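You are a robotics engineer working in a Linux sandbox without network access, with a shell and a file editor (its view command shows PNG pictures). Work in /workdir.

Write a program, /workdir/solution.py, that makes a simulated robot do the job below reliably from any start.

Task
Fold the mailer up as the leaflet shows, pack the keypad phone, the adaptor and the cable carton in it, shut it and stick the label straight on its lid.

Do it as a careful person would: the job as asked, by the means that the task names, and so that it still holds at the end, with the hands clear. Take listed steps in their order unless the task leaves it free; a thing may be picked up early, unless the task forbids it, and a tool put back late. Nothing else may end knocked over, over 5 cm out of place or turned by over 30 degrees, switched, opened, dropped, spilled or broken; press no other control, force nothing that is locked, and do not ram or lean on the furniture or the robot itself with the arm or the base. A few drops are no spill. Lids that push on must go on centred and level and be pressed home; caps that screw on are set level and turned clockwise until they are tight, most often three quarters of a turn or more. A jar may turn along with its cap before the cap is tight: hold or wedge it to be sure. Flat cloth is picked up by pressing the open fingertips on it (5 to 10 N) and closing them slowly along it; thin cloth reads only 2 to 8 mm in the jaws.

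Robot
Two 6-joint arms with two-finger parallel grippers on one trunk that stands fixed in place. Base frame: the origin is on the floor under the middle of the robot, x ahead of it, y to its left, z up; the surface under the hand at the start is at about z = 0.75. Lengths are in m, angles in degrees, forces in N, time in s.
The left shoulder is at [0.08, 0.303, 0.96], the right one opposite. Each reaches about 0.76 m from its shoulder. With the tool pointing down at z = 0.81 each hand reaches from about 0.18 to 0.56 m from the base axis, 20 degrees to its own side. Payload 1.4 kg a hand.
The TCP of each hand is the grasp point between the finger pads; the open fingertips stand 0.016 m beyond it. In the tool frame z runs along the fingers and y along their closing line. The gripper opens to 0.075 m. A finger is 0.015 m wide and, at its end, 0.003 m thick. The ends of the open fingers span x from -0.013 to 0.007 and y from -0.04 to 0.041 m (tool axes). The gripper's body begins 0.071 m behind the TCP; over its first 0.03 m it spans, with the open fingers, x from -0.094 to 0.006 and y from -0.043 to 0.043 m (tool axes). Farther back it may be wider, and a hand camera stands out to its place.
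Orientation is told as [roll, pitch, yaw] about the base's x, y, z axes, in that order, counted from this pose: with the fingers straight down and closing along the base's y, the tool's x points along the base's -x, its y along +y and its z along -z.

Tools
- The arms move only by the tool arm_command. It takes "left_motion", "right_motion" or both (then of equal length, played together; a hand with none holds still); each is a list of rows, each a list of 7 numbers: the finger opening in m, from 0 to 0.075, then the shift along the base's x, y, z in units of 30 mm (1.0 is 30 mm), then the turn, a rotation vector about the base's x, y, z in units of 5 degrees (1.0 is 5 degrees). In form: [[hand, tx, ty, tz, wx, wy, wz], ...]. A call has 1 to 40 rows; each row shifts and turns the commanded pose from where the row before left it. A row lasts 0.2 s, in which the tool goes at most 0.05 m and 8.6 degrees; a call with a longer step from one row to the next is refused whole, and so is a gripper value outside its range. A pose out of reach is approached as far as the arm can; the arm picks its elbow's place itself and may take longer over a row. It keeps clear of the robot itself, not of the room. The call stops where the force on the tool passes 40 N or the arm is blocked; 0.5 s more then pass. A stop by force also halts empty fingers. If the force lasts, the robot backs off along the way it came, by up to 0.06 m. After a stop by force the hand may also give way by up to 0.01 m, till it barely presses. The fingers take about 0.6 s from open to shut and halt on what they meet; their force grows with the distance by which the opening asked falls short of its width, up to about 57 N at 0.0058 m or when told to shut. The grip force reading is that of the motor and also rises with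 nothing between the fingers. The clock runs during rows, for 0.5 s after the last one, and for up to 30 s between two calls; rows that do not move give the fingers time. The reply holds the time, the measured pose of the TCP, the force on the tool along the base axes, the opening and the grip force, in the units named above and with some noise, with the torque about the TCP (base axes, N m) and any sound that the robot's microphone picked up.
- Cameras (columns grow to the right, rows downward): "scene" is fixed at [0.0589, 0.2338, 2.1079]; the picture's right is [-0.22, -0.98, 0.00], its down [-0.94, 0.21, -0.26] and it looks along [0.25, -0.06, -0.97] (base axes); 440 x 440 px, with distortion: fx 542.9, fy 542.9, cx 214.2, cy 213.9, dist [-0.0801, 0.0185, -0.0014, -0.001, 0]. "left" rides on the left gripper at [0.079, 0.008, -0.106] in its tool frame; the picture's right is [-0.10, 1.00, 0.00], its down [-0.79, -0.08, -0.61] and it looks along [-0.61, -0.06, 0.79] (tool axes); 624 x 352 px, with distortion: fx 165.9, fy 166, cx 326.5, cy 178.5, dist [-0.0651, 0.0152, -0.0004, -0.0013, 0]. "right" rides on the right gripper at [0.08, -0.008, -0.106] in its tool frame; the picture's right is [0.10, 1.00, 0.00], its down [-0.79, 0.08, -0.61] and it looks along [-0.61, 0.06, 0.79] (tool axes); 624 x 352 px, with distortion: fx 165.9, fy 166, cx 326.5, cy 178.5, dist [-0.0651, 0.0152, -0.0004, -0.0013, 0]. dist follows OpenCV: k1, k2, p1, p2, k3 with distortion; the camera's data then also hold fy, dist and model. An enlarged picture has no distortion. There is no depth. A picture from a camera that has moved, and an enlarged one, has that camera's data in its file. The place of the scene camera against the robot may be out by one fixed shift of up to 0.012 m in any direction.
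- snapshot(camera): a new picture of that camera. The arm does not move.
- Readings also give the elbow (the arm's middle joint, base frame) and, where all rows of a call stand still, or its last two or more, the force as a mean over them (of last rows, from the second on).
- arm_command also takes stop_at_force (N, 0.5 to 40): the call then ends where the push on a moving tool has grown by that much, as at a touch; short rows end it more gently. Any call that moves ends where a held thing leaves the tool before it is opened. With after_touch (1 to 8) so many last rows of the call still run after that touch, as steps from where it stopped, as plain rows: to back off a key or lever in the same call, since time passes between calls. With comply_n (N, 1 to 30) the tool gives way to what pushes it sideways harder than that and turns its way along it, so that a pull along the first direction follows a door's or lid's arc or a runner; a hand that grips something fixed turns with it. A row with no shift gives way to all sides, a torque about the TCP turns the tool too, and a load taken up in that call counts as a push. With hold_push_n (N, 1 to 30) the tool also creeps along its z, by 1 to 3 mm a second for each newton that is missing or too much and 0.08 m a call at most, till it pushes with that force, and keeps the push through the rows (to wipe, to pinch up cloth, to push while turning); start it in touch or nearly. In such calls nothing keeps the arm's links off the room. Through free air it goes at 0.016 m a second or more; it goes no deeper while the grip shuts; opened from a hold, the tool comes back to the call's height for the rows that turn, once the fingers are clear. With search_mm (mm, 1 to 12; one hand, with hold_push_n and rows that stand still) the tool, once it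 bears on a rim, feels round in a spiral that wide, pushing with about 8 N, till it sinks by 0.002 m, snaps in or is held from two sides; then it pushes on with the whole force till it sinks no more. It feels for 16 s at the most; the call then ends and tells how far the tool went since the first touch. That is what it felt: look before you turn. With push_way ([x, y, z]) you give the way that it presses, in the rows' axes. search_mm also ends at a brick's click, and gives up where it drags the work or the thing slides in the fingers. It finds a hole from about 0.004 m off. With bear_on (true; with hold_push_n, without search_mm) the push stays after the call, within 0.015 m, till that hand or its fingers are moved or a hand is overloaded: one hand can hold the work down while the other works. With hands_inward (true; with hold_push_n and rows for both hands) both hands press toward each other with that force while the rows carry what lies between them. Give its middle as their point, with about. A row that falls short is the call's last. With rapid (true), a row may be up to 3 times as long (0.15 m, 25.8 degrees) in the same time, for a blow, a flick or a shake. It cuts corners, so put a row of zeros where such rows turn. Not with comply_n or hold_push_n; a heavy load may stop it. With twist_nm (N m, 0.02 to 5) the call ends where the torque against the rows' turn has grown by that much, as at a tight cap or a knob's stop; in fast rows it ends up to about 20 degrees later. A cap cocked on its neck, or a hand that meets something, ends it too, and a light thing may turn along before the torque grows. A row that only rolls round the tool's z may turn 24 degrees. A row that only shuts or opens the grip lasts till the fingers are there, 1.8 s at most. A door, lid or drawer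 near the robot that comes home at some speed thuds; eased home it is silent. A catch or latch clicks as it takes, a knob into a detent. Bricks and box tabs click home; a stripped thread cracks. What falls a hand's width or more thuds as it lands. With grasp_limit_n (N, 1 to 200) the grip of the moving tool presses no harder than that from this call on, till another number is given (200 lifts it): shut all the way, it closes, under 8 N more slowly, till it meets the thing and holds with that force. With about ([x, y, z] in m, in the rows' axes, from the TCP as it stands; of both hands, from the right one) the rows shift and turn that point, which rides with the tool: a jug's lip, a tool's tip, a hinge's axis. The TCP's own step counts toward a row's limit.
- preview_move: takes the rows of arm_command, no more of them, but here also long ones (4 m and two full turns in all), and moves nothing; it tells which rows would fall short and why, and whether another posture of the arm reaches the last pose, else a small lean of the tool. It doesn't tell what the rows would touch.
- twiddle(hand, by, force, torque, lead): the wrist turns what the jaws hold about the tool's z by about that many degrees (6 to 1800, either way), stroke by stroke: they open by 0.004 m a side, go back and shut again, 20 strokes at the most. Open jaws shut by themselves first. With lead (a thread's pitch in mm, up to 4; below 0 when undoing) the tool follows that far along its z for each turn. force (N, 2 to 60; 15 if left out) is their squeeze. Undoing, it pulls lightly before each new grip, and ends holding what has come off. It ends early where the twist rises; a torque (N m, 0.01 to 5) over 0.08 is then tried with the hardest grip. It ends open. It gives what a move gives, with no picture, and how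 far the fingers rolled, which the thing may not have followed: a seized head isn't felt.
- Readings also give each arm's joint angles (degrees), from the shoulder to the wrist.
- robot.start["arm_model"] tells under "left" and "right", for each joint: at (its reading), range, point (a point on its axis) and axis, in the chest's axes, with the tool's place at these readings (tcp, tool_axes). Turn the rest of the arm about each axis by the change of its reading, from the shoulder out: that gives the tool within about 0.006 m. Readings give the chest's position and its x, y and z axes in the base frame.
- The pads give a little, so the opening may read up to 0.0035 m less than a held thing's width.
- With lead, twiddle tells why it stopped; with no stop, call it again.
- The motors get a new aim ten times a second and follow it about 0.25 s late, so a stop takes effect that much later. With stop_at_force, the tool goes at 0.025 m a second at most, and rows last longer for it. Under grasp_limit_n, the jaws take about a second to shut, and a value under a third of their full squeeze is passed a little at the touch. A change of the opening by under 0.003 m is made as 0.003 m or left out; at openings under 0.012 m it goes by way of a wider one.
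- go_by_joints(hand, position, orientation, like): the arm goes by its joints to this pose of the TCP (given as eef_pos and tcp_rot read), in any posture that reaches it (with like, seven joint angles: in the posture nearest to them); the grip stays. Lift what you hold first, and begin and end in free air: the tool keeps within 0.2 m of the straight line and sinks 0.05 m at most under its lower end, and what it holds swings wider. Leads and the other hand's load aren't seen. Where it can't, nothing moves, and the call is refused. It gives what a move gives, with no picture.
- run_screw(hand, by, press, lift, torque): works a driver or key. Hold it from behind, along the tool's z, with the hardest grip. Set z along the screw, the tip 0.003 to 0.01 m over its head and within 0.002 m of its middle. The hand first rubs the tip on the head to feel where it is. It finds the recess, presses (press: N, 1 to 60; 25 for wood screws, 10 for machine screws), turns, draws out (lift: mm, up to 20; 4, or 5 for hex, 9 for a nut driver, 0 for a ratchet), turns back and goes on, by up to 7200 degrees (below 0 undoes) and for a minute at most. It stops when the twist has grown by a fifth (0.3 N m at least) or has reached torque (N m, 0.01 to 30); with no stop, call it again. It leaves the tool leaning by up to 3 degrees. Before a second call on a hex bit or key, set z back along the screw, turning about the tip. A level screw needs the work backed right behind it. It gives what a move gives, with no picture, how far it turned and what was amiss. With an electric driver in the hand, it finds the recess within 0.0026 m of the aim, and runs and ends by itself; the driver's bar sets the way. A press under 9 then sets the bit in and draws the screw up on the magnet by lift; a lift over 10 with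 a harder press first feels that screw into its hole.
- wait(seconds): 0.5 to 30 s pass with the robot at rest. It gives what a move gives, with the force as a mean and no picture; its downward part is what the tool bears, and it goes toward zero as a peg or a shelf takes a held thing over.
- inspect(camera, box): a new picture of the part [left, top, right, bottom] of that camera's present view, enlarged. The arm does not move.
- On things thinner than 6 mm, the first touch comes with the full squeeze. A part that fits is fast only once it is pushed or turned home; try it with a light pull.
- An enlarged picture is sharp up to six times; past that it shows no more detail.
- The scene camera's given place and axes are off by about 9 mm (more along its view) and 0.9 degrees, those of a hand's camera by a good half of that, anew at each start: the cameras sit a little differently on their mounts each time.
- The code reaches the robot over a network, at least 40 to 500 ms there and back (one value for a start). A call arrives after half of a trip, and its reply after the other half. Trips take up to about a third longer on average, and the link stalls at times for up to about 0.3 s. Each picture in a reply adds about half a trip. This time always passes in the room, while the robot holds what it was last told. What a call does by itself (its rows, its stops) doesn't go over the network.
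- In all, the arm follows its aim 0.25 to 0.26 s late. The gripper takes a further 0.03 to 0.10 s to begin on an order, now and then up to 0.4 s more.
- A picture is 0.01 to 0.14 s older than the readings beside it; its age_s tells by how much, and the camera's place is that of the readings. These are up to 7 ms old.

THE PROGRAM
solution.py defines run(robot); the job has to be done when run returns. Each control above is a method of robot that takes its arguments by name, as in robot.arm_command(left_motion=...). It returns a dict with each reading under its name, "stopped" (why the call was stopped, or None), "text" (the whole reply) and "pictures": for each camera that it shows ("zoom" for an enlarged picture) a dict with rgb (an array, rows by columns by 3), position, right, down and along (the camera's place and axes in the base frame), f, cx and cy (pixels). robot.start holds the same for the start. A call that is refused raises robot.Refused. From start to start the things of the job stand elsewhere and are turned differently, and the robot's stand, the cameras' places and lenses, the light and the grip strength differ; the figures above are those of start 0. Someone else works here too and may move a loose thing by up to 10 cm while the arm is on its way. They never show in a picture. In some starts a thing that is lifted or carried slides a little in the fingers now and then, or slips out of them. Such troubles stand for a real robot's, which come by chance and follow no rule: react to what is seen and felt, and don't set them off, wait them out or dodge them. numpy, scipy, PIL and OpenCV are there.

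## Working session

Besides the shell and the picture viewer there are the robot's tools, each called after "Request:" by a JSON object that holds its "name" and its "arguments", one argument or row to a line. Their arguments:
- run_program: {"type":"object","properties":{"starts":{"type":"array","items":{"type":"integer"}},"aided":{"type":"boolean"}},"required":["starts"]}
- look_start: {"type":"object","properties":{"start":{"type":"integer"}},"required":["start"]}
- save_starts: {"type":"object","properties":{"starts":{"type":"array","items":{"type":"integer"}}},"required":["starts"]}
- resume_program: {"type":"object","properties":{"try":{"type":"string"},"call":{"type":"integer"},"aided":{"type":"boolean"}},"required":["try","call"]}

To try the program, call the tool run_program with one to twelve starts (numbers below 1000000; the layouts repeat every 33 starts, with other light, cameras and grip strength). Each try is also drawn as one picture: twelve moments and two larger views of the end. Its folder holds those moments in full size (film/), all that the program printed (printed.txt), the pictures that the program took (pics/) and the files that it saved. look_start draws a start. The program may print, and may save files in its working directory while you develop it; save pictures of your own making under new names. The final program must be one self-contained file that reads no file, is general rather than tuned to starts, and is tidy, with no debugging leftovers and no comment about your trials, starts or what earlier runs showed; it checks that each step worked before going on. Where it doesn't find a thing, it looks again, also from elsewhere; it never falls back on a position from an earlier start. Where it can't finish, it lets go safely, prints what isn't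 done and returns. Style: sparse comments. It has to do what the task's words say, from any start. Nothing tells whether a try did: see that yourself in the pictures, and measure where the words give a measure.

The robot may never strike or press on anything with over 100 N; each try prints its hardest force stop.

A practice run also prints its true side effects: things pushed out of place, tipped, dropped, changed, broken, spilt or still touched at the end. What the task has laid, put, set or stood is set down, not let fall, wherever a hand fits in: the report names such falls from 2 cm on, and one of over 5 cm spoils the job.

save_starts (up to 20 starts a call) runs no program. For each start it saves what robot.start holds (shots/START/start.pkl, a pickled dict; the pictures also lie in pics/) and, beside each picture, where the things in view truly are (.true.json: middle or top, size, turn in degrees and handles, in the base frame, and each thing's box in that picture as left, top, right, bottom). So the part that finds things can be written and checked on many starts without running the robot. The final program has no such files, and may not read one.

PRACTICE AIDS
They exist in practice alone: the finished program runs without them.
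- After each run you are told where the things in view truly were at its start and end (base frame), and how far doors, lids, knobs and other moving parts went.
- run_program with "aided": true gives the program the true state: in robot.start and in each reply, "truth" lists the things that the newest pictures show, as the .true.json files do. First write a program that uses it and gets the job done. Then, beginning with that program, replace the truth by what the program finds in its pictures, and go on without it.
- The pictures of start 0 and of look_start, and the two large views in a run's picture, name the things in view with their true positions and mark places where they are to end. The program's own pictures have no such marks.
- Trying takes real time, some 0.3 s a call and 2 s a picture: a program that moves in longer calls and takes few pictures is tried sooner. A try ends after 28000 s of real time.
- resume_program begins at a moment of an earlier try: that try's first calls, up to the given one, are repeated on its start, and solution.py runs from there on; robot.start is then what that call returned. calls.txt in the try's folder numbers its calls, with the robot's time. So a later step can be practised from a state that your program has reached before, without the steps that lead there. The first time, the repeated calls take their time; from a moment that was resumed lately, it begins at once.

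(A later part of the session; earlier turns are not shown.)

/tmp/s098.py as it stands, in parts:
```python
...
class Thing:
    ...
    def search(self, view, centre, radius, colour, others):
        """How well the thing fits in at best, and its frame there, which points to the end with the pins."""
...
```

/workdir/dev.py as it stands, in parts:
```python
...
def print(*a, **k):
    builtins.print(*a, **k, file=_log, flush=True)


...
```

```bash
cd /workdir; cat src/e_fold.py
```

```text
FRONT_CREASE, BACK_CREASE = vec(-0.054, 0, 0.0015), vec(0.054, 0, 0.0015)


def rolled(side):
    return {f"{side} outer": 90, f"{side} top": 81, f"{side} inner": 99, f"{side} front ear": 90, f"{side} back ear": 90}


class Folder(Job):
    def finger(self, p, turn, w=0.0, side=(1, 0, 0), push=(0, 0, 0)):
        """The pose that puts the end of the pad on that side at p."""
        y = np.sign((turn @ DOWN)[:, 1] @ vec(*side)) * w / 2
        return self.pose(p, turn, w, (0, y, TIP), push)

    def hold(self, hand, u, v, turn, force=20, over=0.07):
        """Presses the blank down there, with the hand more upright where the robot's deck is in the way."""
        arm, poses = self.arm[hand], [self.touch((u, v, Mailer.CARD), ry(less) @ turn) for less in (0, 7, 14, 21)]
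        on = next((on for on in poses if self.rig.previews(hand, [on.shifted(over * UP), on, on.pushing(-force * UP)])), poses[0])
        self.rig.move(0.04, 7.5, **{hand: on.shifted(over * UP)})
        self.rig.move(0.015, **{hand: [on.shifted(0.006 * UP), on, on.pushing(-0.6 * force * UP)]})
        on = on.shifted(-arm.lag * UP)
        return any(self.rig.move(0.015, **{hand: on.pushing(-share * force * UP)}) for share in (1, 0.75, 0.5))

    def let_go(self, hand, way=0.09 * UP):
        free = self.arm[hand].aim.eased()
        self.rig.relax(hand)
        self.rig.move(0.025, **{hand: [free, free.shifted(0.1 * way), free.shifted(way)]})

    def release(self, hand, w=0.026):
        free = self.arm[hand].aim.eased()
        self.rig.move(0.01, **{hand: free})
        self.rig.move(0.01, rest=1, **{hand: free.opened(w)})
        self.let_go(hand, -0.09 * free.R[:, 2] + 0.02 * UP)

    def leave(self, *hands):
        """Takes these hands off the mailer and out of the way."""
        for hand in hands:
            if not self.arm[hand].aim.w and self.arm[hand].aim.p[2] < BENCH + 0.075:
                self.release(hand)
        self.park(*hands)

    def squeeze(self, hand):
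        return self.rig.reply[hand + "_grasp_force"]

    def pinches(self, hand):
        return not self.arm[hand].aim.w and 0.001 < self.arm[hand].reading.w < 0.012

    def pry_front(self, u):
        """With one finger on the floor and one at the edge, cracks the front crease; says whether the edge came along."""
        def span(angle=0, w=OPEN, far=0, near=0, z=0):
            gap = min(OPEN, w + 0.003)
            pose = self.finger((u, 0.06, Mailer.CARD + z), lean("left", 2.5 - angle, 0, 90), gap, push=(far / 8, 0, -far))
            return pose.pushing(-near * UP, (0, -gap / 2, TIP)).opened(w)

        move, held = self.rig.move, False
        move(0.04, 7.5, left=span(z=0.04))
        self.rig.follow("left", [span(z=0.008)], 0.015, 0)
        move(0.004, left=[span(), span(far=2, near=1), span(far=6, near=2), span(far=15, near=4)])
        for w in OPEN - 0.0032 * np.arange(1, 6):
            move(1, rest=1, left=span(0, w, 17, 4))
            if self.squeeze("left") > 10.5:
                break
        for angles in ((8, 16, 22), (28, 34)):
            move(1, 8.4, left=[span(angle, w, 19, -4) for angle in angles])
            if self.squeeze("left") < 1.5:
                break
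            held = True
        self.rig.relax("left")
        move(0.01, left=[span(angles[-1], w), span(angles[-1], w, z=0.006), span(25, z=0.02), span(10, z=0.07)])
        return held

    def on_front(self, hand, angle, w=0.0, reach=0.036, floor=0, v=0.055, roll=18):
        """Fingers astride the front wall, which stands at this angle on a floor raised about the back crease.

        A wide opening is taken up by the far finger, which keeps the hand off the robot's deck.
        """
        flat = self.pose(FRONT_CREASE + (-reach, SIDE[hand] * v, max(0.0, w / 2 - 0.015)), lean(hand, 90, roll, 90), w)
        return self.frame.swung(self.frame.swung(flat, FRONT_CREASE, ry(angle)), BACK_CREASE, ry(floor))

    def under_front(self, u, z):
        return self.finger((u, -0.055, z), lean("right", 34, 18, 90, 8), 0.07, (-1, 0, 0))

    def scoop_front(self):
        """With the back wall held down, slips a finger under the front wall; says whether it could pinch it."""
        move, follow = self.rig.move, self.rig.follow
        self.hold("left", 0.088, 0.07, lean("left", -3, 42, 90))
        move(0.04, 7.5, right=self.under_front(-0.128, 0.05))
        follow("right", [self.under_front(-0.128, 0.012)], most=0)
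        z = 0.0065
        for u in (-0.126, -0.116, -0.105):
            move(0.005, right=self.under_front(u, z))
            if self.arm["right"].force[2] > 7:
                z += 0.002
                move(right=self.under_front(u, z))
        follow("right", [self.on_front("right", 48, 0.06, 0.047), self.on_front("right", 54, 0.028)], 0.006, 2)
        move(0.008, rest=3, right=self.on_front("right", 54))
        self.rig.relax("right")
        if self.pinches("right"):
            self.mailer.folds["front"] = 50
            return True
        self.release("right")
        self.let_go("left")
        return False

    def crack_back(self):
        """Lifts the floor by the front wall to crack the back crease, then folds the front wall up."""
        move = self.rig.move
        self.rig.follow("right", [self.on_front("right", 54 - 0.68 * f, floor=f) for f in (12, 25, 40, 55, 70)], within=0.004)
        self.rig.relax("right")
        move(0.012, right=[self.on_front("right", 54 - 0.68 * f, floor=f) for f in (55, 40, 25)])
        self.let_go("left", vec(0, 0.06, 0.09))
        # drawn back, so that the lid rises clear of whatever its end touches
        drawn = [self.on_front("right", a, floor=f).shifted(-0.014 * self.frame.R[:, 0]) for a, f in ((37, 25), (47, 12))]
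        move(0.01, right=drawn + [self.on_front("right", a) for a in (54, 70, 88, 108)])
        move(0.01, right=[self.on_front("right", a) for a in (85, 68, 54)])
        self.mailer.folds["back"] = 23
        self.track("back")

    def on_lid(self, angle, w=0.03, v=0.072, behind=0.0015, reach=0.122):
        """Fingers astride the left wing, or shut, with the end of the lower one behind the lid."""
        along, back = vec(cos(angle), 0, sin(angle)), vec(sin(angle), 0, -cos(angle))
        roll = np.interp(angle, (25, 50, 100, 150), (60, 72, 72, 45))
        axis = lean("left", 0, roll, 0, np.interp(angle, (40, 80), (10 + 150 * max(0, self.frame.o[1]), 6)))[:, 2]
        y = unit(cross(axis, ry(max(0, angle - 90)) @ along if w else ry(min(0, angle - 75)) @ back))
        turn = np.column_stack([cross(y, axis), y, axis])
        p = BACK_CREASE + (0, v, 0) + reach * along + behind * back
        return self.finger(p, turn, w, back) if w else self.pose(p, turn, 0, (0.006, 0, TIP))

    def tilt_back(self):
        """With the floor held down, folds the back wall up by the lid till it stays at half height."""
        move, follow, pinched = self.rig.move, self.rig.follow, self.pinches("right")
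        hold_floor = functools.partial(self.hold, "right", -0.03, -0.06, lean("right", 24, 33, 90), 14, 0.11)
        if not pinched:
            hold_floor()
            self.track("back")
        low = np.clip(self.mailer.folds["back"] - 3, 8, 24)
        behind = min(0.024, 0.122 * sin(low) - 0.007)
        outside = self.on_lid(low, 0.05, 0.148, min(0.012, behind))
        move(0.04, 7.5, left=outside.shifted(0.07 * UP))
        move(0.012, left=[outside, self.on_lid(low, 0.05, 0.115, behind), self.on_lid(low + 7, 0.045, 0.09, 0.025)])
        if pinched:
            move(0.008, right=[self.on_front("right", 54, 0.03), self.on_front("right", 57, 0.07, 0.045)])
            away = self.on_front("right", 57, 0.07, 0.074)
            move(0.03, right=[away, away.shifted(0.06 * UP)])
            hold_floor()
        move(0.012, left=self.on_lid(32, 0.045, 0.075, 0.015))
        follow("left", [self.on_lid(a, 0.045) for a in (46, 62, 78, 95, 112)], 0.015, within=0.008)
        self.rig.relax("left")
        move(0.02, left=[self.on_lid(a, 0.045) for a in (95, 78, 62, 48)] + [self.on_lid(46, 0.045, 0.15, 0.008)])
        self.let_go("right", 0.11 * UP)
        self.mailer.folds["back"] = 49

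    def raise_back(self):
        """With the side held down, folds the back wall far over, so that it springs back to upright."""
        move, follow, start = self.rig.move, self.rig.follow, self.mailer.folds["back"] - 5
        move(0.04, 7.5, left=self.on_lid(start, 0, 0.155, 0.008))
        self.hold("right", -0.015, -0.19, lean("right", 22, 8, 0), 19, 0.11)
        move(0.015, left=[self.on_lid(start, 0, 0.1, 0.022), self.on_lid(start + 16, 0, 0.072, 0.012)])
        sweep = ((78, 0.072, 0.122, 0), (96, 0.06, 0.122, 0), (114, 0.045, 0.122, 1), (130, 0.03, 0.115, 2), (142, 0.03, 0.098, 4),
                 (150, 0.03, 0.088, 7), (153, 0.03, 0.084, 13))
        follow("left", [self.on_lid(a, 0, v, reach=r).pushing(-f * UP) for a, v, r, f in sweep], 0.015, 4, 0.03)
        self.rig.relax("left")
        u, _, z = self.frame.into(self.arm["left"].aim.point()) - BACK_CREASE
        back = ((148, 0.03, 0.085), (135, 0.04, 0.09), (120, 0.05, 0.1), (100, 0.06, 0.11), (80, 0.07, 0.12))
        move(0.02, left=[self.on_lid(a, 0, v, reach=r) for a, v, r in back if a < max(90, np.degrees(np.arctan2(z, u)) + 5)])
        self.let_go("left", self.frame.R @ vec(0, 0.09, 0.02))
        self.let_go("right", 0.12 * UP)
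        self.mailer.folds["back"] = 80

    def grip(self, hand, angle, w=0.0, reach=0.034):
        return self.on_front(hand, angle, w, reach, v=0.04, roll=32)

    def take_front(self, hand):
        """Pinches the front wall, from higher up where the robot's deck is in the way, and stands it up."""
        self.see_front()
        angle, move = self.mailer.folds["front"], self.rig.move
        edge = FRONT_CREASE + ry(angle) @ (-0.062, 0, 0)
        for steeper in range(0, 21, 5):
            way = [self.frame.swung(self.grip(hand, angle, w, reach), edge, ry(steeper)) for w, reach in ((OPEN, 0.072), (0.06, 0.046))]
            way += [self.grip(hand, angle + steeper + 4, 0.03), self.grip(hand, angle + steeper + 6)]
            if self.arm[hand].reaches(*way):
                break
        if not move(0.04, 7.5, **{hand: way[0].shifted(0.05 * UP)}):
            return
        self.rig.follow(hand, way[:1], 0.02, 0)
        move(0.01, **{hand: way[1:3]})
        move(0.008, rest=3, **{hand: way[3]})
        if self.pinches(hand):
            self.stand_front(hand, 84)

    def stand_front(self, hand, angle, force=12):
        self.rig.move(0.01, **{hand: self.grip(hand, angle).pushing(-force * UP)})
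        self.mailer.folds["front"] = angle

    def on_panel(self, name, folds, flat, turn, push=0.0):
        """The shut fingers at a point given on the flat blank, carried along with this panel by these folds."""
        R, t = Mailer(self.frame, self.mailer.folds | folds).placements()[name]
        return self.pose(self.frame.into(R @ vec(*flat) + t), turn, 0).pushing(push * R[:, 2])

    def fold_ear(self, hand, wall, loose=False):
        name, s = f"{hand} {wall} ear", 1 if wall == "back" else -1

        def at(fold, out=None, behind=0.004, push=0.0):
            out = out or np.interp(fold, (10, 50, 100, 140), (0.041, 0.035, 0.035, 0.04))
            turn = lean(hand, np.interp(fold, (45, 110), (46, 33)), 22, 90) if wall == "back" else lean(hand, 12, 25, -55)
            give = np.interp(fold, (95, 170), (0, 20 * loose))
            return self.on_panel(name, {name: fold, wall: self.mailer.folds[wall] - give}, (s * 0.088, SIDE[hand] * (0.0922 + out), -behind), turn, push)

        first = at(-5, 0.07, 0.018)
        self.rig.move(0.04, 7.5, **{hand: first.shifted(self.frame.R @ vec(-0.02, SIDE[hand] * 0.03, 0.09))})
        self.rig.move(0.015, **{hand: [first, at(-5, 0.043, 0.017)]})
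        self.rig.follow(hand, [at(a, push=1.2) for a in (25, 50, 75, 100, 125, 148, 172 if wall == "back" else 166)], most=1.8, within=0.008)
        self.rig.relax(hand)
        self.rig.move(0.015, **{hand: [at(a) for a in (145, 120, 95, 70)] + [at(65, 0.07, 0.01)]})
        self.rig.move(0.04, **{hand: self.arm[hand].aim.shifted(self.frame.R @ vec(-0.01, SIDE[hand] * 0.02, 0.08))})
        self.mailer.folds[name] = 86

    def stand_back(self):
        move, rest = self.rig.move, self.mailer.folds["back"] - 6
        outside = self.on_lid(rest, 0, 0.16, 0.01)
        move(0.04, 7.5, left=outside.shifted(0.04 * UP))
        move(0.02, left=[outside, self.on_lid(rest, 0, 0.09, 0.02)] + [self.on_lid(a, 0, 0.072) for a in (rest + 12, 85, 96)])
        move(0.02, left=[self.on_lid(78, 0, 0.072, 0.01), self.on_lid(76, 0, 0.165, 0.01)])
        self.mailer.folds["back"] = 82

    def on_side(self, hand, outer, over=0, w=0.0, roll=0, reach=0.04, behind=0.004):
        """The leading fingertip on the inner wall, which is rolled so far over the outer wall."""
        folds = {f"{hand} outer": outer, f"{hand} top": over / 2, f"{hand} inner": over / 2}
        R, t = Mailer(self.frame, folds).placements()[f"{hand} inner"]
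        p = self.frame.into(R @ vec(0, SIDE[hand] * (0.1656 + reach), -behind) + t)
        return self.finger(p, lean(hand, 32, roll), w, (0, -SIDE[hand], 0))

    def raise_side(self, hand):
        """Tips the mailer to get under the side, and sweeps it upright; says whether it went up freely."""
        move, holder, s = self.rig.move, OTHER[hand], SIDE[hand]
        level = self.arm[holder].aim.eased()
        tipped = self.frame.swung(level, (0, -s * 0.11, 0), rx(s * 10))
        outside = self.on_side(hand, 14, roll=45, reach=0.085)
        move(0.04, 7.5, **{hand: outside.shifted(0.07 * UP)})
        move(0.01, **{holder: [level, tipped]})
        move(0.015, **{hand: [outside, self.on_side(hand, 16, roll=48, reach=0.048), self.on_side(hand, 26, roll=55, reach=0.044)]})
        move(0.01, **{holder: [level, level.pushing(-12 * UP)]})
        sweep = [self.on_side(hand, a, roll=r) for a, r in ((42, 55), (58, 50), (74, 40), (90, 25))]
        if self.rig.follow(hand, sweep, within=0.005):
            return True
        self.rig.relax(hand)
        move(0.02, **{hand: [*sweep[1::-1], self.on_side(hand, 30, roll=50, reach=0.09), outside.shifted(0.09 * UP)]})
        return False

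    def on_wall(self, hand, w=0.0, z=0.015, v=0.0923, push=(0, 0, 0)):
        return self.pose((0.004, SIDE[hand] * v, z), lean(hand, 32), w, push=vec(*push) * (1, SIDE[hand], 1))

    def roll_side(self, hand):
        """Rolls the inner wall over the ears and pushes its tabs home; says whether they clicked."""
        move = self.rig.move
        path = [self.on_side(hand, 92, a, w, roll) for a, w, roll in
                ((22, 0, 15), (45, 0.02, 8), (68, 0.048, 4), (90, 0.068, 0), (112, 0.068, 0), (135, 0.064, 0))]
        for _ in range(3):
            self.rig.follow(hand, path, most=8, within=0.005)
            if self.arm[hand].force[2] < 12:
                break
            self.rig.relax(hand)
            path = [pose.opened(OPEN).shifted(SIDE[hand] * 0.005 * self.frame.R[:, 1]) for pose in path[-3:]]
        move(0.008, **{hand: [self.on_wall(hand, 0.058, 0.03, 0.088, (0, 2, -1)), self.on_wall(hand, 0.056, 0.018, push=(0, 2, -1))]})
        self.rig.relax(hand)
        self.rig.clicks = 0
        for attempt in range(3):
            if attempt:
                move(0.01, rest=1, **{hand: [self.on_wall(hand, z=0.016), self.on_wall(hand, 0.04, 0.018)]})
            move(1, rest=3, **{hand: self.on_wall(hand, z=0.018, push=-3 * UP)})
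            if self.arm[hand].reading.w < 0.005:
                return False
            move(1, rest=4, options={"grasp_limit_n": 8}, **{hand: self.on_wall(hand, z=0.018, push=-6 * UP)})
            move(0.005, rest=4, **{hand: self.on_wall(hand, z=0.014, push=-17 * UP)})
            move(0.005, rest=2, options={"grasp_limit_n": 200}, **{hand: self.on_wall(hand, z=0.012, push=-12 * UP)})
            move(rest=1, **{hand: self.arm[hand].aim})
            if self.rig.clicks:
                self.mailer.folds |= rolled(hand)
                return True
        return False

    def flatten_side(self, hand):
        """Strokes a half rolled side flat again, from the inside."""
        way = [self.touch((0, SIDE[hand] * v, z), lean(hand, 32)) for v, z in
               ((0.062, 0.071), (0.104, 0.07), (0.122, 0.046), (0.15, 0.03), (0.18, 0.016), (0.2, 0.005))]
        self.leave(hand)
        self.rig.move(0.04, 7.5, **{hand: way[0].shifted(self.frame.R @ vec(-0.015, 0, 0.07))})
        self.rig.follow(hand, way, most=3, within=0.006)
        self.rig.relax(hand)
        self.rig.move(0.01, rest=1, **{hand: way[-1].pushing(-6 * UP)})
        self.let_go(hand)

    def roll_in(self, hand):
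        if self.raise_side(hand) and self.roll_side(hand):
            return True
        self.flatten_side(hand)
        return False

    def track_walls(self):
        self.track(*(() if self.mailer.folds["left outer"] else ("back",)))

    def carry(self, hand, frame):
        """Moves the mailer, held by this hand, to another place; says whether it is still in hand."""
        here, old = self.arm[hand].aim.eased(), self.frame
        if not old.near(frame, 0.008, 3):
            there = Pose(frame.out(old.into(here.p)), frame.R @ old.R.T @ here.R, here.w)
            self.rig.move(0.015, **{hand: [here, here.shifted(0.008 * UP), there.shifted(0.008 * UP)]})
            self.rig.follow(hand, [there.shifted(0.006 * UP)], most=1)
            self.rig.relax(hand)
            self.rig.move(0.015, **{hand: [there, there.pushing(-12 * UP)]})
            self.mailer.frame = frame
        self.track_walls()
        return self.pinches(hand) and self.frame.near(frame, 0.025, 8)

    def secure(self, hand, stage, take):
        """Has this hand alone hold the mailer, by that grip, at the place that is planned for this stage."""
        for _ in range(5):
            if not self.pinches(hand):
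                take(hand)
            if self.pinches(hand):
                self.leave(OTHER[hand])
                if self.carry(hand, Frame(*self.plan[stage])):
                    return
            self.leave(hand)
            self.track_walls()
        raise Trouble("the mailer could not be taken in hand")

    def on_ears(self, hand, u=0.0065, z=0.012, w=0.0, push=(0, 0, 0)):
        return self.pose((u + self.ear_shift[hand], SIDE[hand] * 0.0922, z), lean(hand, 32), w, push=push)

    def straddle_ears(self, hand, u, z):
        self.rig.move(0.04, 7.5, **{hand: self.on_ears(hand, -0.02, 0.1, 0.036)})
        self.rig.follow(hand, [self.on_ears(hand, 0.0, 0.072, 0.036)], 0.02, 0)
        self.rig.follow(hand, [self.on_ears(hand, u, z, 0.036)], 0.012, 0, 0.0025)

    def clamp_ears(self, hand):
        """Takes both ears of one side in one light pinch, slides it down till the walls stand, and grips."""
        def slid(mm, push):
            return self.on_ears(hand, 0.012 - 0.001 * mm, 0.022 - 0.0013 * mm, push=push)

        move, slide = self.rig.move, 0.0
        self.straddle_ears(hand, 0.012, 0.022)
        for limit in (6, 7.5, 5):
            move(1, rest=6, options={"grasp_limit_n": limit}, **{hand: slid(0, (0, 0, 0))})
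            if self.squeeze(hand) < 18:
                break
        for _ in range(7):
            seen = self.mailer.folds["back"] = self.measure(("back",), 0.02)[1].folds["back"]
            if seen > 84.6 or slide > 15:
                break
            slide += np.clip(0.6 * (86 - seen), 1, 3.5)
            move(0.0015, **{hand: slid(slide, (-1, 0, -2))})
        for limit in (200, 45, 200):
            move(0.003, rest=3, options={"grasp_limit_n": limit}, **{hand: self.arm[hand].aim})
            if self.squeeze(hand) > 35 and limit == 200:
                break
        move(0.003, **{hand: slid(slide, -min(12, 0.35 * self.squeeze(hand)) * UP)})

    def front_stands(self, hand):
        """Whether the last picture shows the front wall still held up by the ears in this hand."""
        stands = self.see_front()
        if not stands:
            self.ear_shift[hand] = max(-0.005, self.ear_shift[hand] - 0.003)
        return stands

    def walls_stand(self, hand, within):
        if not self.front_stands(hand):
            return False
        if self.mailer.folds["back"] < 80:
            self.ear_shift[hand] = min(0.005, self.ear_shift[hand] + 0.003)
        return abs(self.mailer.folds["back"] - 86) < within

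    def take_ears(self, hand):
        self.straddle_ears(hand, 0.0065, 0.012)
        self.rig.move(0.01, rest=3, **{hand: self.on_ears(hand)})
        self.rig.move(0.01, **{hand: self.on_ears(hand, push=-12 * UP)})
```

```bash
cd /workdir; python3 - <<'E'
import re,glob,collections
R=collections.defaultdict(list)
for s in (151,134,152,187,118):
    v=None;n=0
    for l in open(f'runs/104_start{s}/log.txt'):
        if 'TRIAL' in l: v=tuple(l.split()[1:3]);n=0
        if 'CL look' in l:n+=1
        if 'CL end' in l and v:
            m=re.search(r'true (\S+) fw (\S+)',l); R[v].append((float(m[1]),float(m[2]),n))
for k,v in R.items(): print(k,v)
E
cat src/z_run.py; sed -n '/def see_front/,/^    def [a-z_]*(/p' src/d_job.py
```

```text
('1.5', '0') [(85.9, 85.6, 5), (85.7, 85.8, 6), (84.8, 86.5, 5), (84.6, 86.1, 6), (86.2, 85.9, 8), (86.7, 86.6, 3), (85.4, 85.2, 7)]
('3', '0') [(82.6, 85.4, 9), (87.1, 85.9, 5), (86.5, 86.6, 5), (84.5, 86.8, 5), (84.9, 86.7, 6), (85.4, 86.3, 7), (85.8, 85.3, 6)]
('6', '0') [(86.2, 86.0, 6), (85.2, 85.9, 7), (84.1, 86.5, 9), (87.3, 86.8, 5), (86.0, 86.9, 7), (84.8, 87.3, 5), (86.6, 85.5, 4)]
('6', '6') [(84.3, 85.1, 5), (86.4, 85.2, 5), (85.9, 84.9, 5), (84.7, 85.8, 5), (85.2, 85.6, 8), (85.7, 86.0, 4), (84.8, 84.3, 5)]


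class Worker(Labeller):
    def learn_cameras(self, places, frame=None):
        """Calibrates on the flat blank; again, if the blank was moved meanwhile."""
        errors = [self.arm[h].errors for h in HANDS] + [self.eyes.scene_error]
        for _ in range(3):
            self.calibrate(frame or self.frame, places)
            fitted = self.frame
            self.find_blank()
            if fitted.near(self.frame, 0.006, 2):
                self.mailer.frame = fitted
                return
            self.arm["left"].errors, self.arm["right"].errors, self.eyes.scene_error = errors
            self.find_blank()
        raise Trouble("the cameras could not be calibrated")

    def survey(self):
        self.park(*HANDS)
        self.find_blank()
        self.learn_cameras(ROUGH, Frame(*np.clip(self.frame.out(MIDDLE / 2)[:2], (0.38, -0.04), (0.43, 0.04)), 0))
        self.find_label()
        for thing in self.things:
            self.locate(thing)
        self.room = Room(self.eyes.look("scene"), self.mailer, self.things, self.label)

    def make_room(self):
        _, self.plan, way, in_way = self.room.plan(self.frame, self.things)
        self.arrange(way, in_way)

    def slide_blank(self):
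        goal = self.plan["flat"]
        for attempt in range(14):
            self.find_blank()
            if (abs(wrap(self.frame.place - goal)) < vec(0.007, 0.012, 3) * (1 + attempt / 8)).all():
                return
            way = self.room.way(self.frame, goal, self.things)
            turns = abs(wrap(way[:, 2] - self.frame.yaw))
            for most in (58, 42, 27, 12):
                part = way[:max(2, np.argmax(turns > most))] if turns.max() > most else way
                if self.drag([Frame(*f) for f in part[:1:-3][::-1]] or [Frame(*part[-1])]):
                    break
        raise Trouble("the blank could not be slid into place")

    def place_blank(self):
        self.slide_blank()
        self.arrange([])
        self.plan_tray()
        self.learn_cameras(FINE)

    def lift_front(self):
        for attempt in range(8):
            lifted = self.mailer.folds["front"] > 30
            if not lifted:
                if self.mailer.folds["back"] < 10 and not self.frame.near(Frame(*self.plan["flat"]), 0.03, 9):
                    self.park(*HANDS)
                    self.slide_blank()
                lifted = self.pry_front((-0.047, -0.05, -0.044, -0.052)[attempt % 4])
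                self.track()
                if self.mailer.folds["back"] < 10 and not self.rig.previews("right", [self.under_front(-0.128, 0.012)]):
                    self.plan["flat"] = self.plan["flat"] + (0.005, 0, 0)
                    self.park(*HANDS)
                    self.slide_blank()
            if lifted or attempt % 2:
                if self.scoop_front():
                    return
                self.find("front")
        raise Trouble("the front wall could not be lifted")

    def fold_ends(self):
        for _ in range(5):
            if self.mailer.folds["back"] < 14:
                self.lift_front()
                self.crack_back()
            if 14 <= self.mailer.folds["back"] < 38:
                self.tilt_back()
                self.track("back")
            if self.mailer.folds["back"] >= 38:
                if not self.frame.near(Frame(*self.plan["flat"]), 0.035, 11):
                    self.park(*HANDS)
                    self.secure("right", "flat", self.take_front)
                    self.leave("right")
                    self.find("back")
                self.raise_back()
            self.leave(*HANDS)
            self.find("back")
            if self.mailer.folds["back"] > 65:
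                return
        raise Trouble("the back wall could not be folded up")

    def fold_ears(self, hand):
        """Folds the two ears of one side in; says whether the front wall stayed up meanwhile."""
        ears = {wall: f"{hand} {wall} ear" for wall in ("back", "front")}
        for _ in range(2):
            self.see_folds(*(name for name in ears.values() if self.mailer.folds[name]))
            limp = [wall for wall, name in ears.items() if self.mailer.folds[name] < 72]
            for wall in limp:
                self.fold_ear(hand, wall, loose=hand == "left")
            if limp:
                self.park(hand)
                self.track("back")
                if not (self.pinches("right") or self.front_stands("left")):
                    return False
        self.mailer.folds |= dict.fromkeys(ears.values(), 88)
        return True

    def set_walls(self):
        """Stands both end walls just short of upright, and leaves the left hand holding them so."""
        for attempt in range(8):
            if not self.pinches("right"):
                self.leave(*HANDS)
                self.find("back")
                self.secure("right", "ears", self.take_front)
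            if self.mailer.folds["back"] < 72 - 2 * attempt:
                self.stand_back()
            else:
                self.stand_front("right", 87)
                self.clamp_ears("left")
                if self.pinches("left") and abs(self.mailer.folds["back"] - 86) < 2.5 + attempt / 3:
                    self.leave("right")
                    self.track("back")
                    if self.walls_stand("left", 3.2 + attempt / 3):
                        return
                self.leave("left")
            if self.pinches("right"):
                self.track("back")
        raise Trouble("the end walls do not stand")

    def fold_left_ears(self):
        self.secure("right", "ears", self.take_front)
        self.fold_ears("left")

    def fold_right_ears(self):
        for _ in range(4):
            self.set_walls()
            if self.fold_ears("right"):
                return
        raise Trouble("the front wall does not stay up")

    def fold_left_side(self):
        for attempt in range(5):
            if attempt:
                self.leave(*HANDS)
                self.fold_right_ears()
            self.secure("right", "left", self.take_ears)
            if self.walls_stand("right", 3.5 + attempt / 2) and self.roll_in("left"):
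                return
        raise Trouble("the left side could not be rolled in")

    def fold_right_side(self):
        for _ in range(3):
            self.secure("left", "right", self.take_ears)
            if self.roll_in("right"):
                self.mailer.folds |= {"front": 89, "back": 89}
                return
            self.leave("right")
        raise Trouble("the right side could not be rolled in")

    def pack_all(self):
        self.secure("left", "pack", self.take_ears)
        self.leave("left")
        self.find()
        for thing in list(self.things):
            self.pack(thing)

    def fold_flaps(self):
        least = {"tuck": 45, "right wing": 82, "left wing": 82}
        for _ in range(3):
            limp = [name for name in least if self.mailer.folds[name] < least[name]]
            if not limp:
                return
            for name in limp:
                hand = "left" if name == "left wing" else "right"
                if not self.pinches(OTHER[hand]):
                    self.leave(hand)
                self.secure(OTHER[hand], "shut", self.hold_front)
                self.fold_tuck() if name == "tuck" else self.fold_wing(hand)
                self.park(hand)
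            self.leave(*HANDS)
            self.find()
            self.see_folds(*least)
        if min(self.mailer.folds[name] - least[name] for name in least) < -10:
            raise Trouble("the flaps of the lid do not stay folded")

    def shut(self):
        for _ in range(4):
            if self.mailer.folds["lid"] < 20:
                self.fold_flaps()
            if self.mailer.folds["lid"] >= 62 or self.shut_lid():
                self.press_lid()
            self.park("left")
            self.mailer.folds["back"] = 91
            if not self.track(variants=[{"lid": a, "tuck": 90 if a > 60 else 66} for a in range(90, -1, -18)]):
                break
            if self.mailer.folds["lid"] > 84:
                return
            self.see_folds("tuck", "left wing", "right wing")
        raise Trouble("the lid could not be shut")

    def stick_label(self):
        for _ in range(3):
            self.take_label()
            goal = Frame(*self.frame.out((0.001, -0.001, 0))[:2], self.frame.yaw - 1)
            held, seen = self.lay_label(goal)
            if seen:
                break
            self.rig.nudge("right", (-0.02, -0.05, 0.08), 0.03)
            self.park("right")
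        else:
            raise Trouble("the label did not get to the lid")
        self.press_label(held, seen)
        self.track()
        seen = self.see_label(seen)
        if not seen or not seen.near(self.frame, 0.02, 6):
            raise Trouble("the label is not straight on the lid")

    def stand_clear(self):
        """Lets go of whatever the hands hold, without dropping it, and takes them away."""
        for hand, arm in self.arm.items():
            self.rig.relax(hand)
            if arm.actual.p[2] < BENCH + 0.2:
                arm.aim = arm.actual.opened(arm.aim.w)
                self.release(hand, min(OPEN, arm.reading.w + 0.025))
            self.park(hand)

    def steps(self):
        return (self.survey, self.make_room, self.place_blank, self.fold_ends, self.fold_left_ears, self.fold_right_ears,
                self.fold_left_side, self.fold_right_side, self.pack_all, self.fold_flaps, self.shut, self.stick_label)


def run(robot):
    job = Worker(robot)
    steps = job.steps()
    for k, step in enumerate(steps):
        try:
            step()
        except Exception as trouble:
            job.stand_clear()
            print(f"Stopped: {trouble}. Not done:", ", ".join(s.__name__.replace("_", " ") for s in steps[k:]))
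            return
    print("The mailer is folded, packed, shut and labelled.")
    def see_front(self):
        """Reads off the last picture whether the folded front wall stands, or has sprung back."""
        self.mailer.folds["front"] = self.relief.fold(self.mailer, "front", (49, 86))
        return self.mailer.folds["front"] > 60

    def calibrate(self, frame, places):
```

```bash
cd /workdir; for s in 1020 1015 1016; do echo "== $s"; grep -nE "LOOK|\.roll_side|\.raise_side|\.flatten|\.front_stands|\.walls_stand|CL end|CL pinch|\.set_walls|\.secure|\.take_front|\.stand_back|####|Trouble" runs/104_start$s/log.txt | cut -c1-230 | head -50; done
```

```text
== 1020
13:#### survey call 21 t=25 real 56
14:21 #### m[-9 1 1] -0 
86:#### make_room call 77 t=102 real 187
87:77 #### m[-9 1 1] -0 
107:#### place_blank call 134 t=163 real 307
108:134 #### m[-9 -2 2] -1 
198:#### fold_ends call 211 t=291 real 595
199:211 #### m[-8 -2 2] -0 
248:#### fold_left_ears call 250 t=354 real 765
249:250 #### m[-7 -1 1] -0 bw=57 fw=83 lbe=86 lfe=98
267:   CL pinch seen 76.6 true 75.3 fw 87.0 done 3.3 drag 0.0 g 0.1 w 5.9 [ 8.3 93.3 18.1] [ 0.  0. -2.]
274:   CL end seen 76.6 true 75.7 fw 87.0 done 5.0 drag 0.0 g 60.0 w 2.1 [ 6.9 94.9 15.6] [-1. -0. 19.]
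310:   .front_stands True 87.3 {'left': 0.0, 'right': 0.0}
312:#### fold_right_ears call 297 t=435 real 998
313:297 #### m[-7 0 2] -0 bw=76 fw=87 lbe=89 lfe=88 rfe=89
340:   .raise_side True
341:   LOOK raised
369:   .roll_side False
370:   LOOK failed
421:   CL pinch seen 76.6 true 75.5 fw 86.1 done 0.8 drag 0.0 g 8.8 w 2.7 [11.5 91.9 20.8] [-1. -0.  2.]
446:   CL end seen 85.3 true 86.4 fw 86.6 done 8.8 drag 8.0 g 60.0 w 2.1 [ 3.7 94.8 10.1] [-0. -1. 14.]
455:   .front_stands True 86.6 {'left': 0.0, 'right': 0.0}
475:   .front_stands True 86.7 {'left': 0.0, 'right': 0.0}
484:   .raise_side True
485:   LOOK raised
496:   .roll_side False
497:   LOOK failed
549:   CL pinch seen 76.6 true 75.5 fw 86.6 done -0.7 drag 0.0 g 9.5 w 2.7 [13.  92.5 22.6] [-1.  0.  3.]
577:   CL end seen 84.7 true 84.1 fw 86.9 done 6.4 drag 6.5 g 59.8 w 2.1 [ 5.6 93.8 13.7] [-1.  1. 14.]
586:   .front_stands True 86.9 {'left': 0.0, 'right': 0.0}
604:   .front_stands True 86.9 {'left': 0.0, 'right': 0.0}
605:#### FAIL fold_left_side (0.07 * UP)})
== 1015
13:#### survey call 21 t=25 real 68
14:21 #### m[-2 2 1] -0 
49:#### make_room call 48 t=71 real 155
50:48 #### m[-2 2 1] -0 
77:#### place_blank call 112 t=150 real 309
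78:112 #### m[-2 2 2] -0 
164:#### fold_ends call 186 t=276 real 605
165:186 #### m[-1 2 1] 1 
213:#### fold_left_ears call 224 t=340 real 777
214:224 #### m[-1 2 1] 0 bw=55 fw=83 lbe=87 lfe=98 rbe=-2
227:   CL pinch seen 76.6 true 75.8 fw 76.1 done 0.8 drag 0.0 g 29.4 w 2.3 [10.4 91.2 21.5] [-0.  1.  2.]
230:   CL pinch seen 76.6 true 75.8 fw 76.1 done 0.8 drag 0.0 g 28.6 w 2.3 [10.4 91.3 21.5] [-2.  1.  2.]
233:   CL pinch seen 76.6 true 75.8 fw 76.0 done 1.0 drag 0.0 g 7.8 w 2.6 [10.4 91.7 21.2] [1. 0. 2.]
257:   CL end seen 85.1 true 84.3 fw 76.0 done 7.5 drag 5.0 g 51.7 w 2.3 [ 4.  92.9 12.7] [ 1. -1. 14.]
293:   .front_stands True 76.3 {'left': 0.0, 'right': 0.0}
295:#### fold_right_ears call 282 t=443 real 1110
296:282 #### m[-1 2 1] -0 bw=85 fw=76 lbe=90 lfe=89 rfe=88
325:   .raise_side True
326:   LOOK raised
354:   .roll_side False
355:   LOOK failed
412:   CL pinch seen 77.4 true 75.9 fw 86.0 done 1.8 drag 0.0 g 8.6 w 2.6 [10.6 93.4 19.4] [ 0. -1.  1.]
434:   CL end seen 85.4 true 85.5 fw 86.4 done 9.1 drag 5.0 g 52.4 w 2.3 [ 3.4 92.6  9.8] [-0.  1. 14.]
443:   .front_stands True 86.4 {'left': 0.0, 'right': 0.0}
465:   .front_stands True 86.5 {'left': 0.0, 'right': 0.0}
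474:   .raise_side True
475:   LOOK raised
486:   .roll_side False
487:   LOOK failed
534:   CL pinch seen 72.4 true 71.8 fw 86.0 done -0.2 drag 0.0 g 27.2 w 2.3 [12.5 92.1 21.9] [ 0. -2.  2.]
537:   CL pinch seen 72.4 true 71.8 fw 86.0 done -0.2 drag 0.0 g 26.9 w 2.3 [12.5 92.2 21.9] [-1. -0.  2.]
540:   CL pinch seen 72.4 true 71.8 fw 86.0 done -0.2 drag 0.0 g 7.9 w 2.6 [12.5 92.4 21.9] [-0.  0.  3.]
567:   CL end seen 84.7 true 86.5 fw 86.3 done 9.7 drag 6.5 g 51.9 w 2.3 [ 3.2 92.9  8.7] [ 1. -0. 13.]
576:   .front_stands True 86.4 {'left': 0.0, 'right': 0.0}
579:#### FAIL fold_left_side ~~~~~~~~~~~^^^^^^^^^^^^^^^^^^^^^^^^^^^^^^^^^^^^^^^^^^^^^^^^^^^^^^^^^^^^
== 1016
13:#### survey call 21 t=27 real 59
14:21 #### m[-1 -1 1] 0 
81:#### make_room call 75 t=100 real 180
82:75 #### m[-1 -1 1] 0 
111:#### place_blank call 141 t=189 real 350
112:141 #### m[2 -1 2] -0 
225:#### fold_ends call 235 t=348 real 670
226:235 #### m[0 -2 1] -1 llwg=2
298:#### fold_left_ears call 288 t=447 real 928
299:288 #### m[1 -1 1] -0 bw=51 fw=80 lbe=86 lfe=99
316:   CL pinch seen 73.0 true 71.4 fw 86.1 done -0.9 drag 0.0 g 9.0 w 2.8 [13.9 92.1 22.5] [-0.  0.  0.]
348:   CL end seen 87.9 true 89.6 fw 87.2 done 11.6 drag 8.0 g 55.0 w 2.1 [ 2.3 94.   5.5] [ 1. -1. 11.]
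384:   .front_stands True 87.5 {'left': 0.0, 'right': 0.0}
386:#### fold_right_ears call 351 t=561 real 1324
387:351 #### m[2 -1 1] -1 bw=90 fw=88 lbe=90 lfe=90 llwg=2 rfe=90
418:   .raise_side True
419:   LOOK raised
449:   .roll_side False
450:   LOOK failed
515:   CL pinch seen 71.0 true 70.6 fw 85.7 done -2.9 drag 0.0 g 28.3 w 2.4 [15.9 86.7 24.9] [-2.  1.  2.]
518:   CL pinch seen 71.0 true 70.6 fw 85.8 done -2.9 drag 0.0 g 28.5 w 2.4 [15.9 86.9 24.9] [-1.  1.  1.]
521:   CL pinch seen 71.0 true 70.5 fw 85.8 done -2.8 drag 0.0 g 7.4 w 3.2 [15.7 86.2 25. ] [-0.  1.  0.]
551:   CL end seen 85.7 true 87.5 fw 86.2 done 9.3 drag 6.5 g 55.1 w 2.1 [ 3.1 90.9  9.5] [-2.  0. 13.]
561:   .front_stands True 86.2 {'left': 0.0, 'right': 0.0}
563:#### FAIL fold_left_side ^^^^^^^^^^^^^^^^^^^^^^^^^^^^^^^^^^^^^^^^^^^^^^^^^^^^^^^^^^^^^^^^^^^^^^^
```

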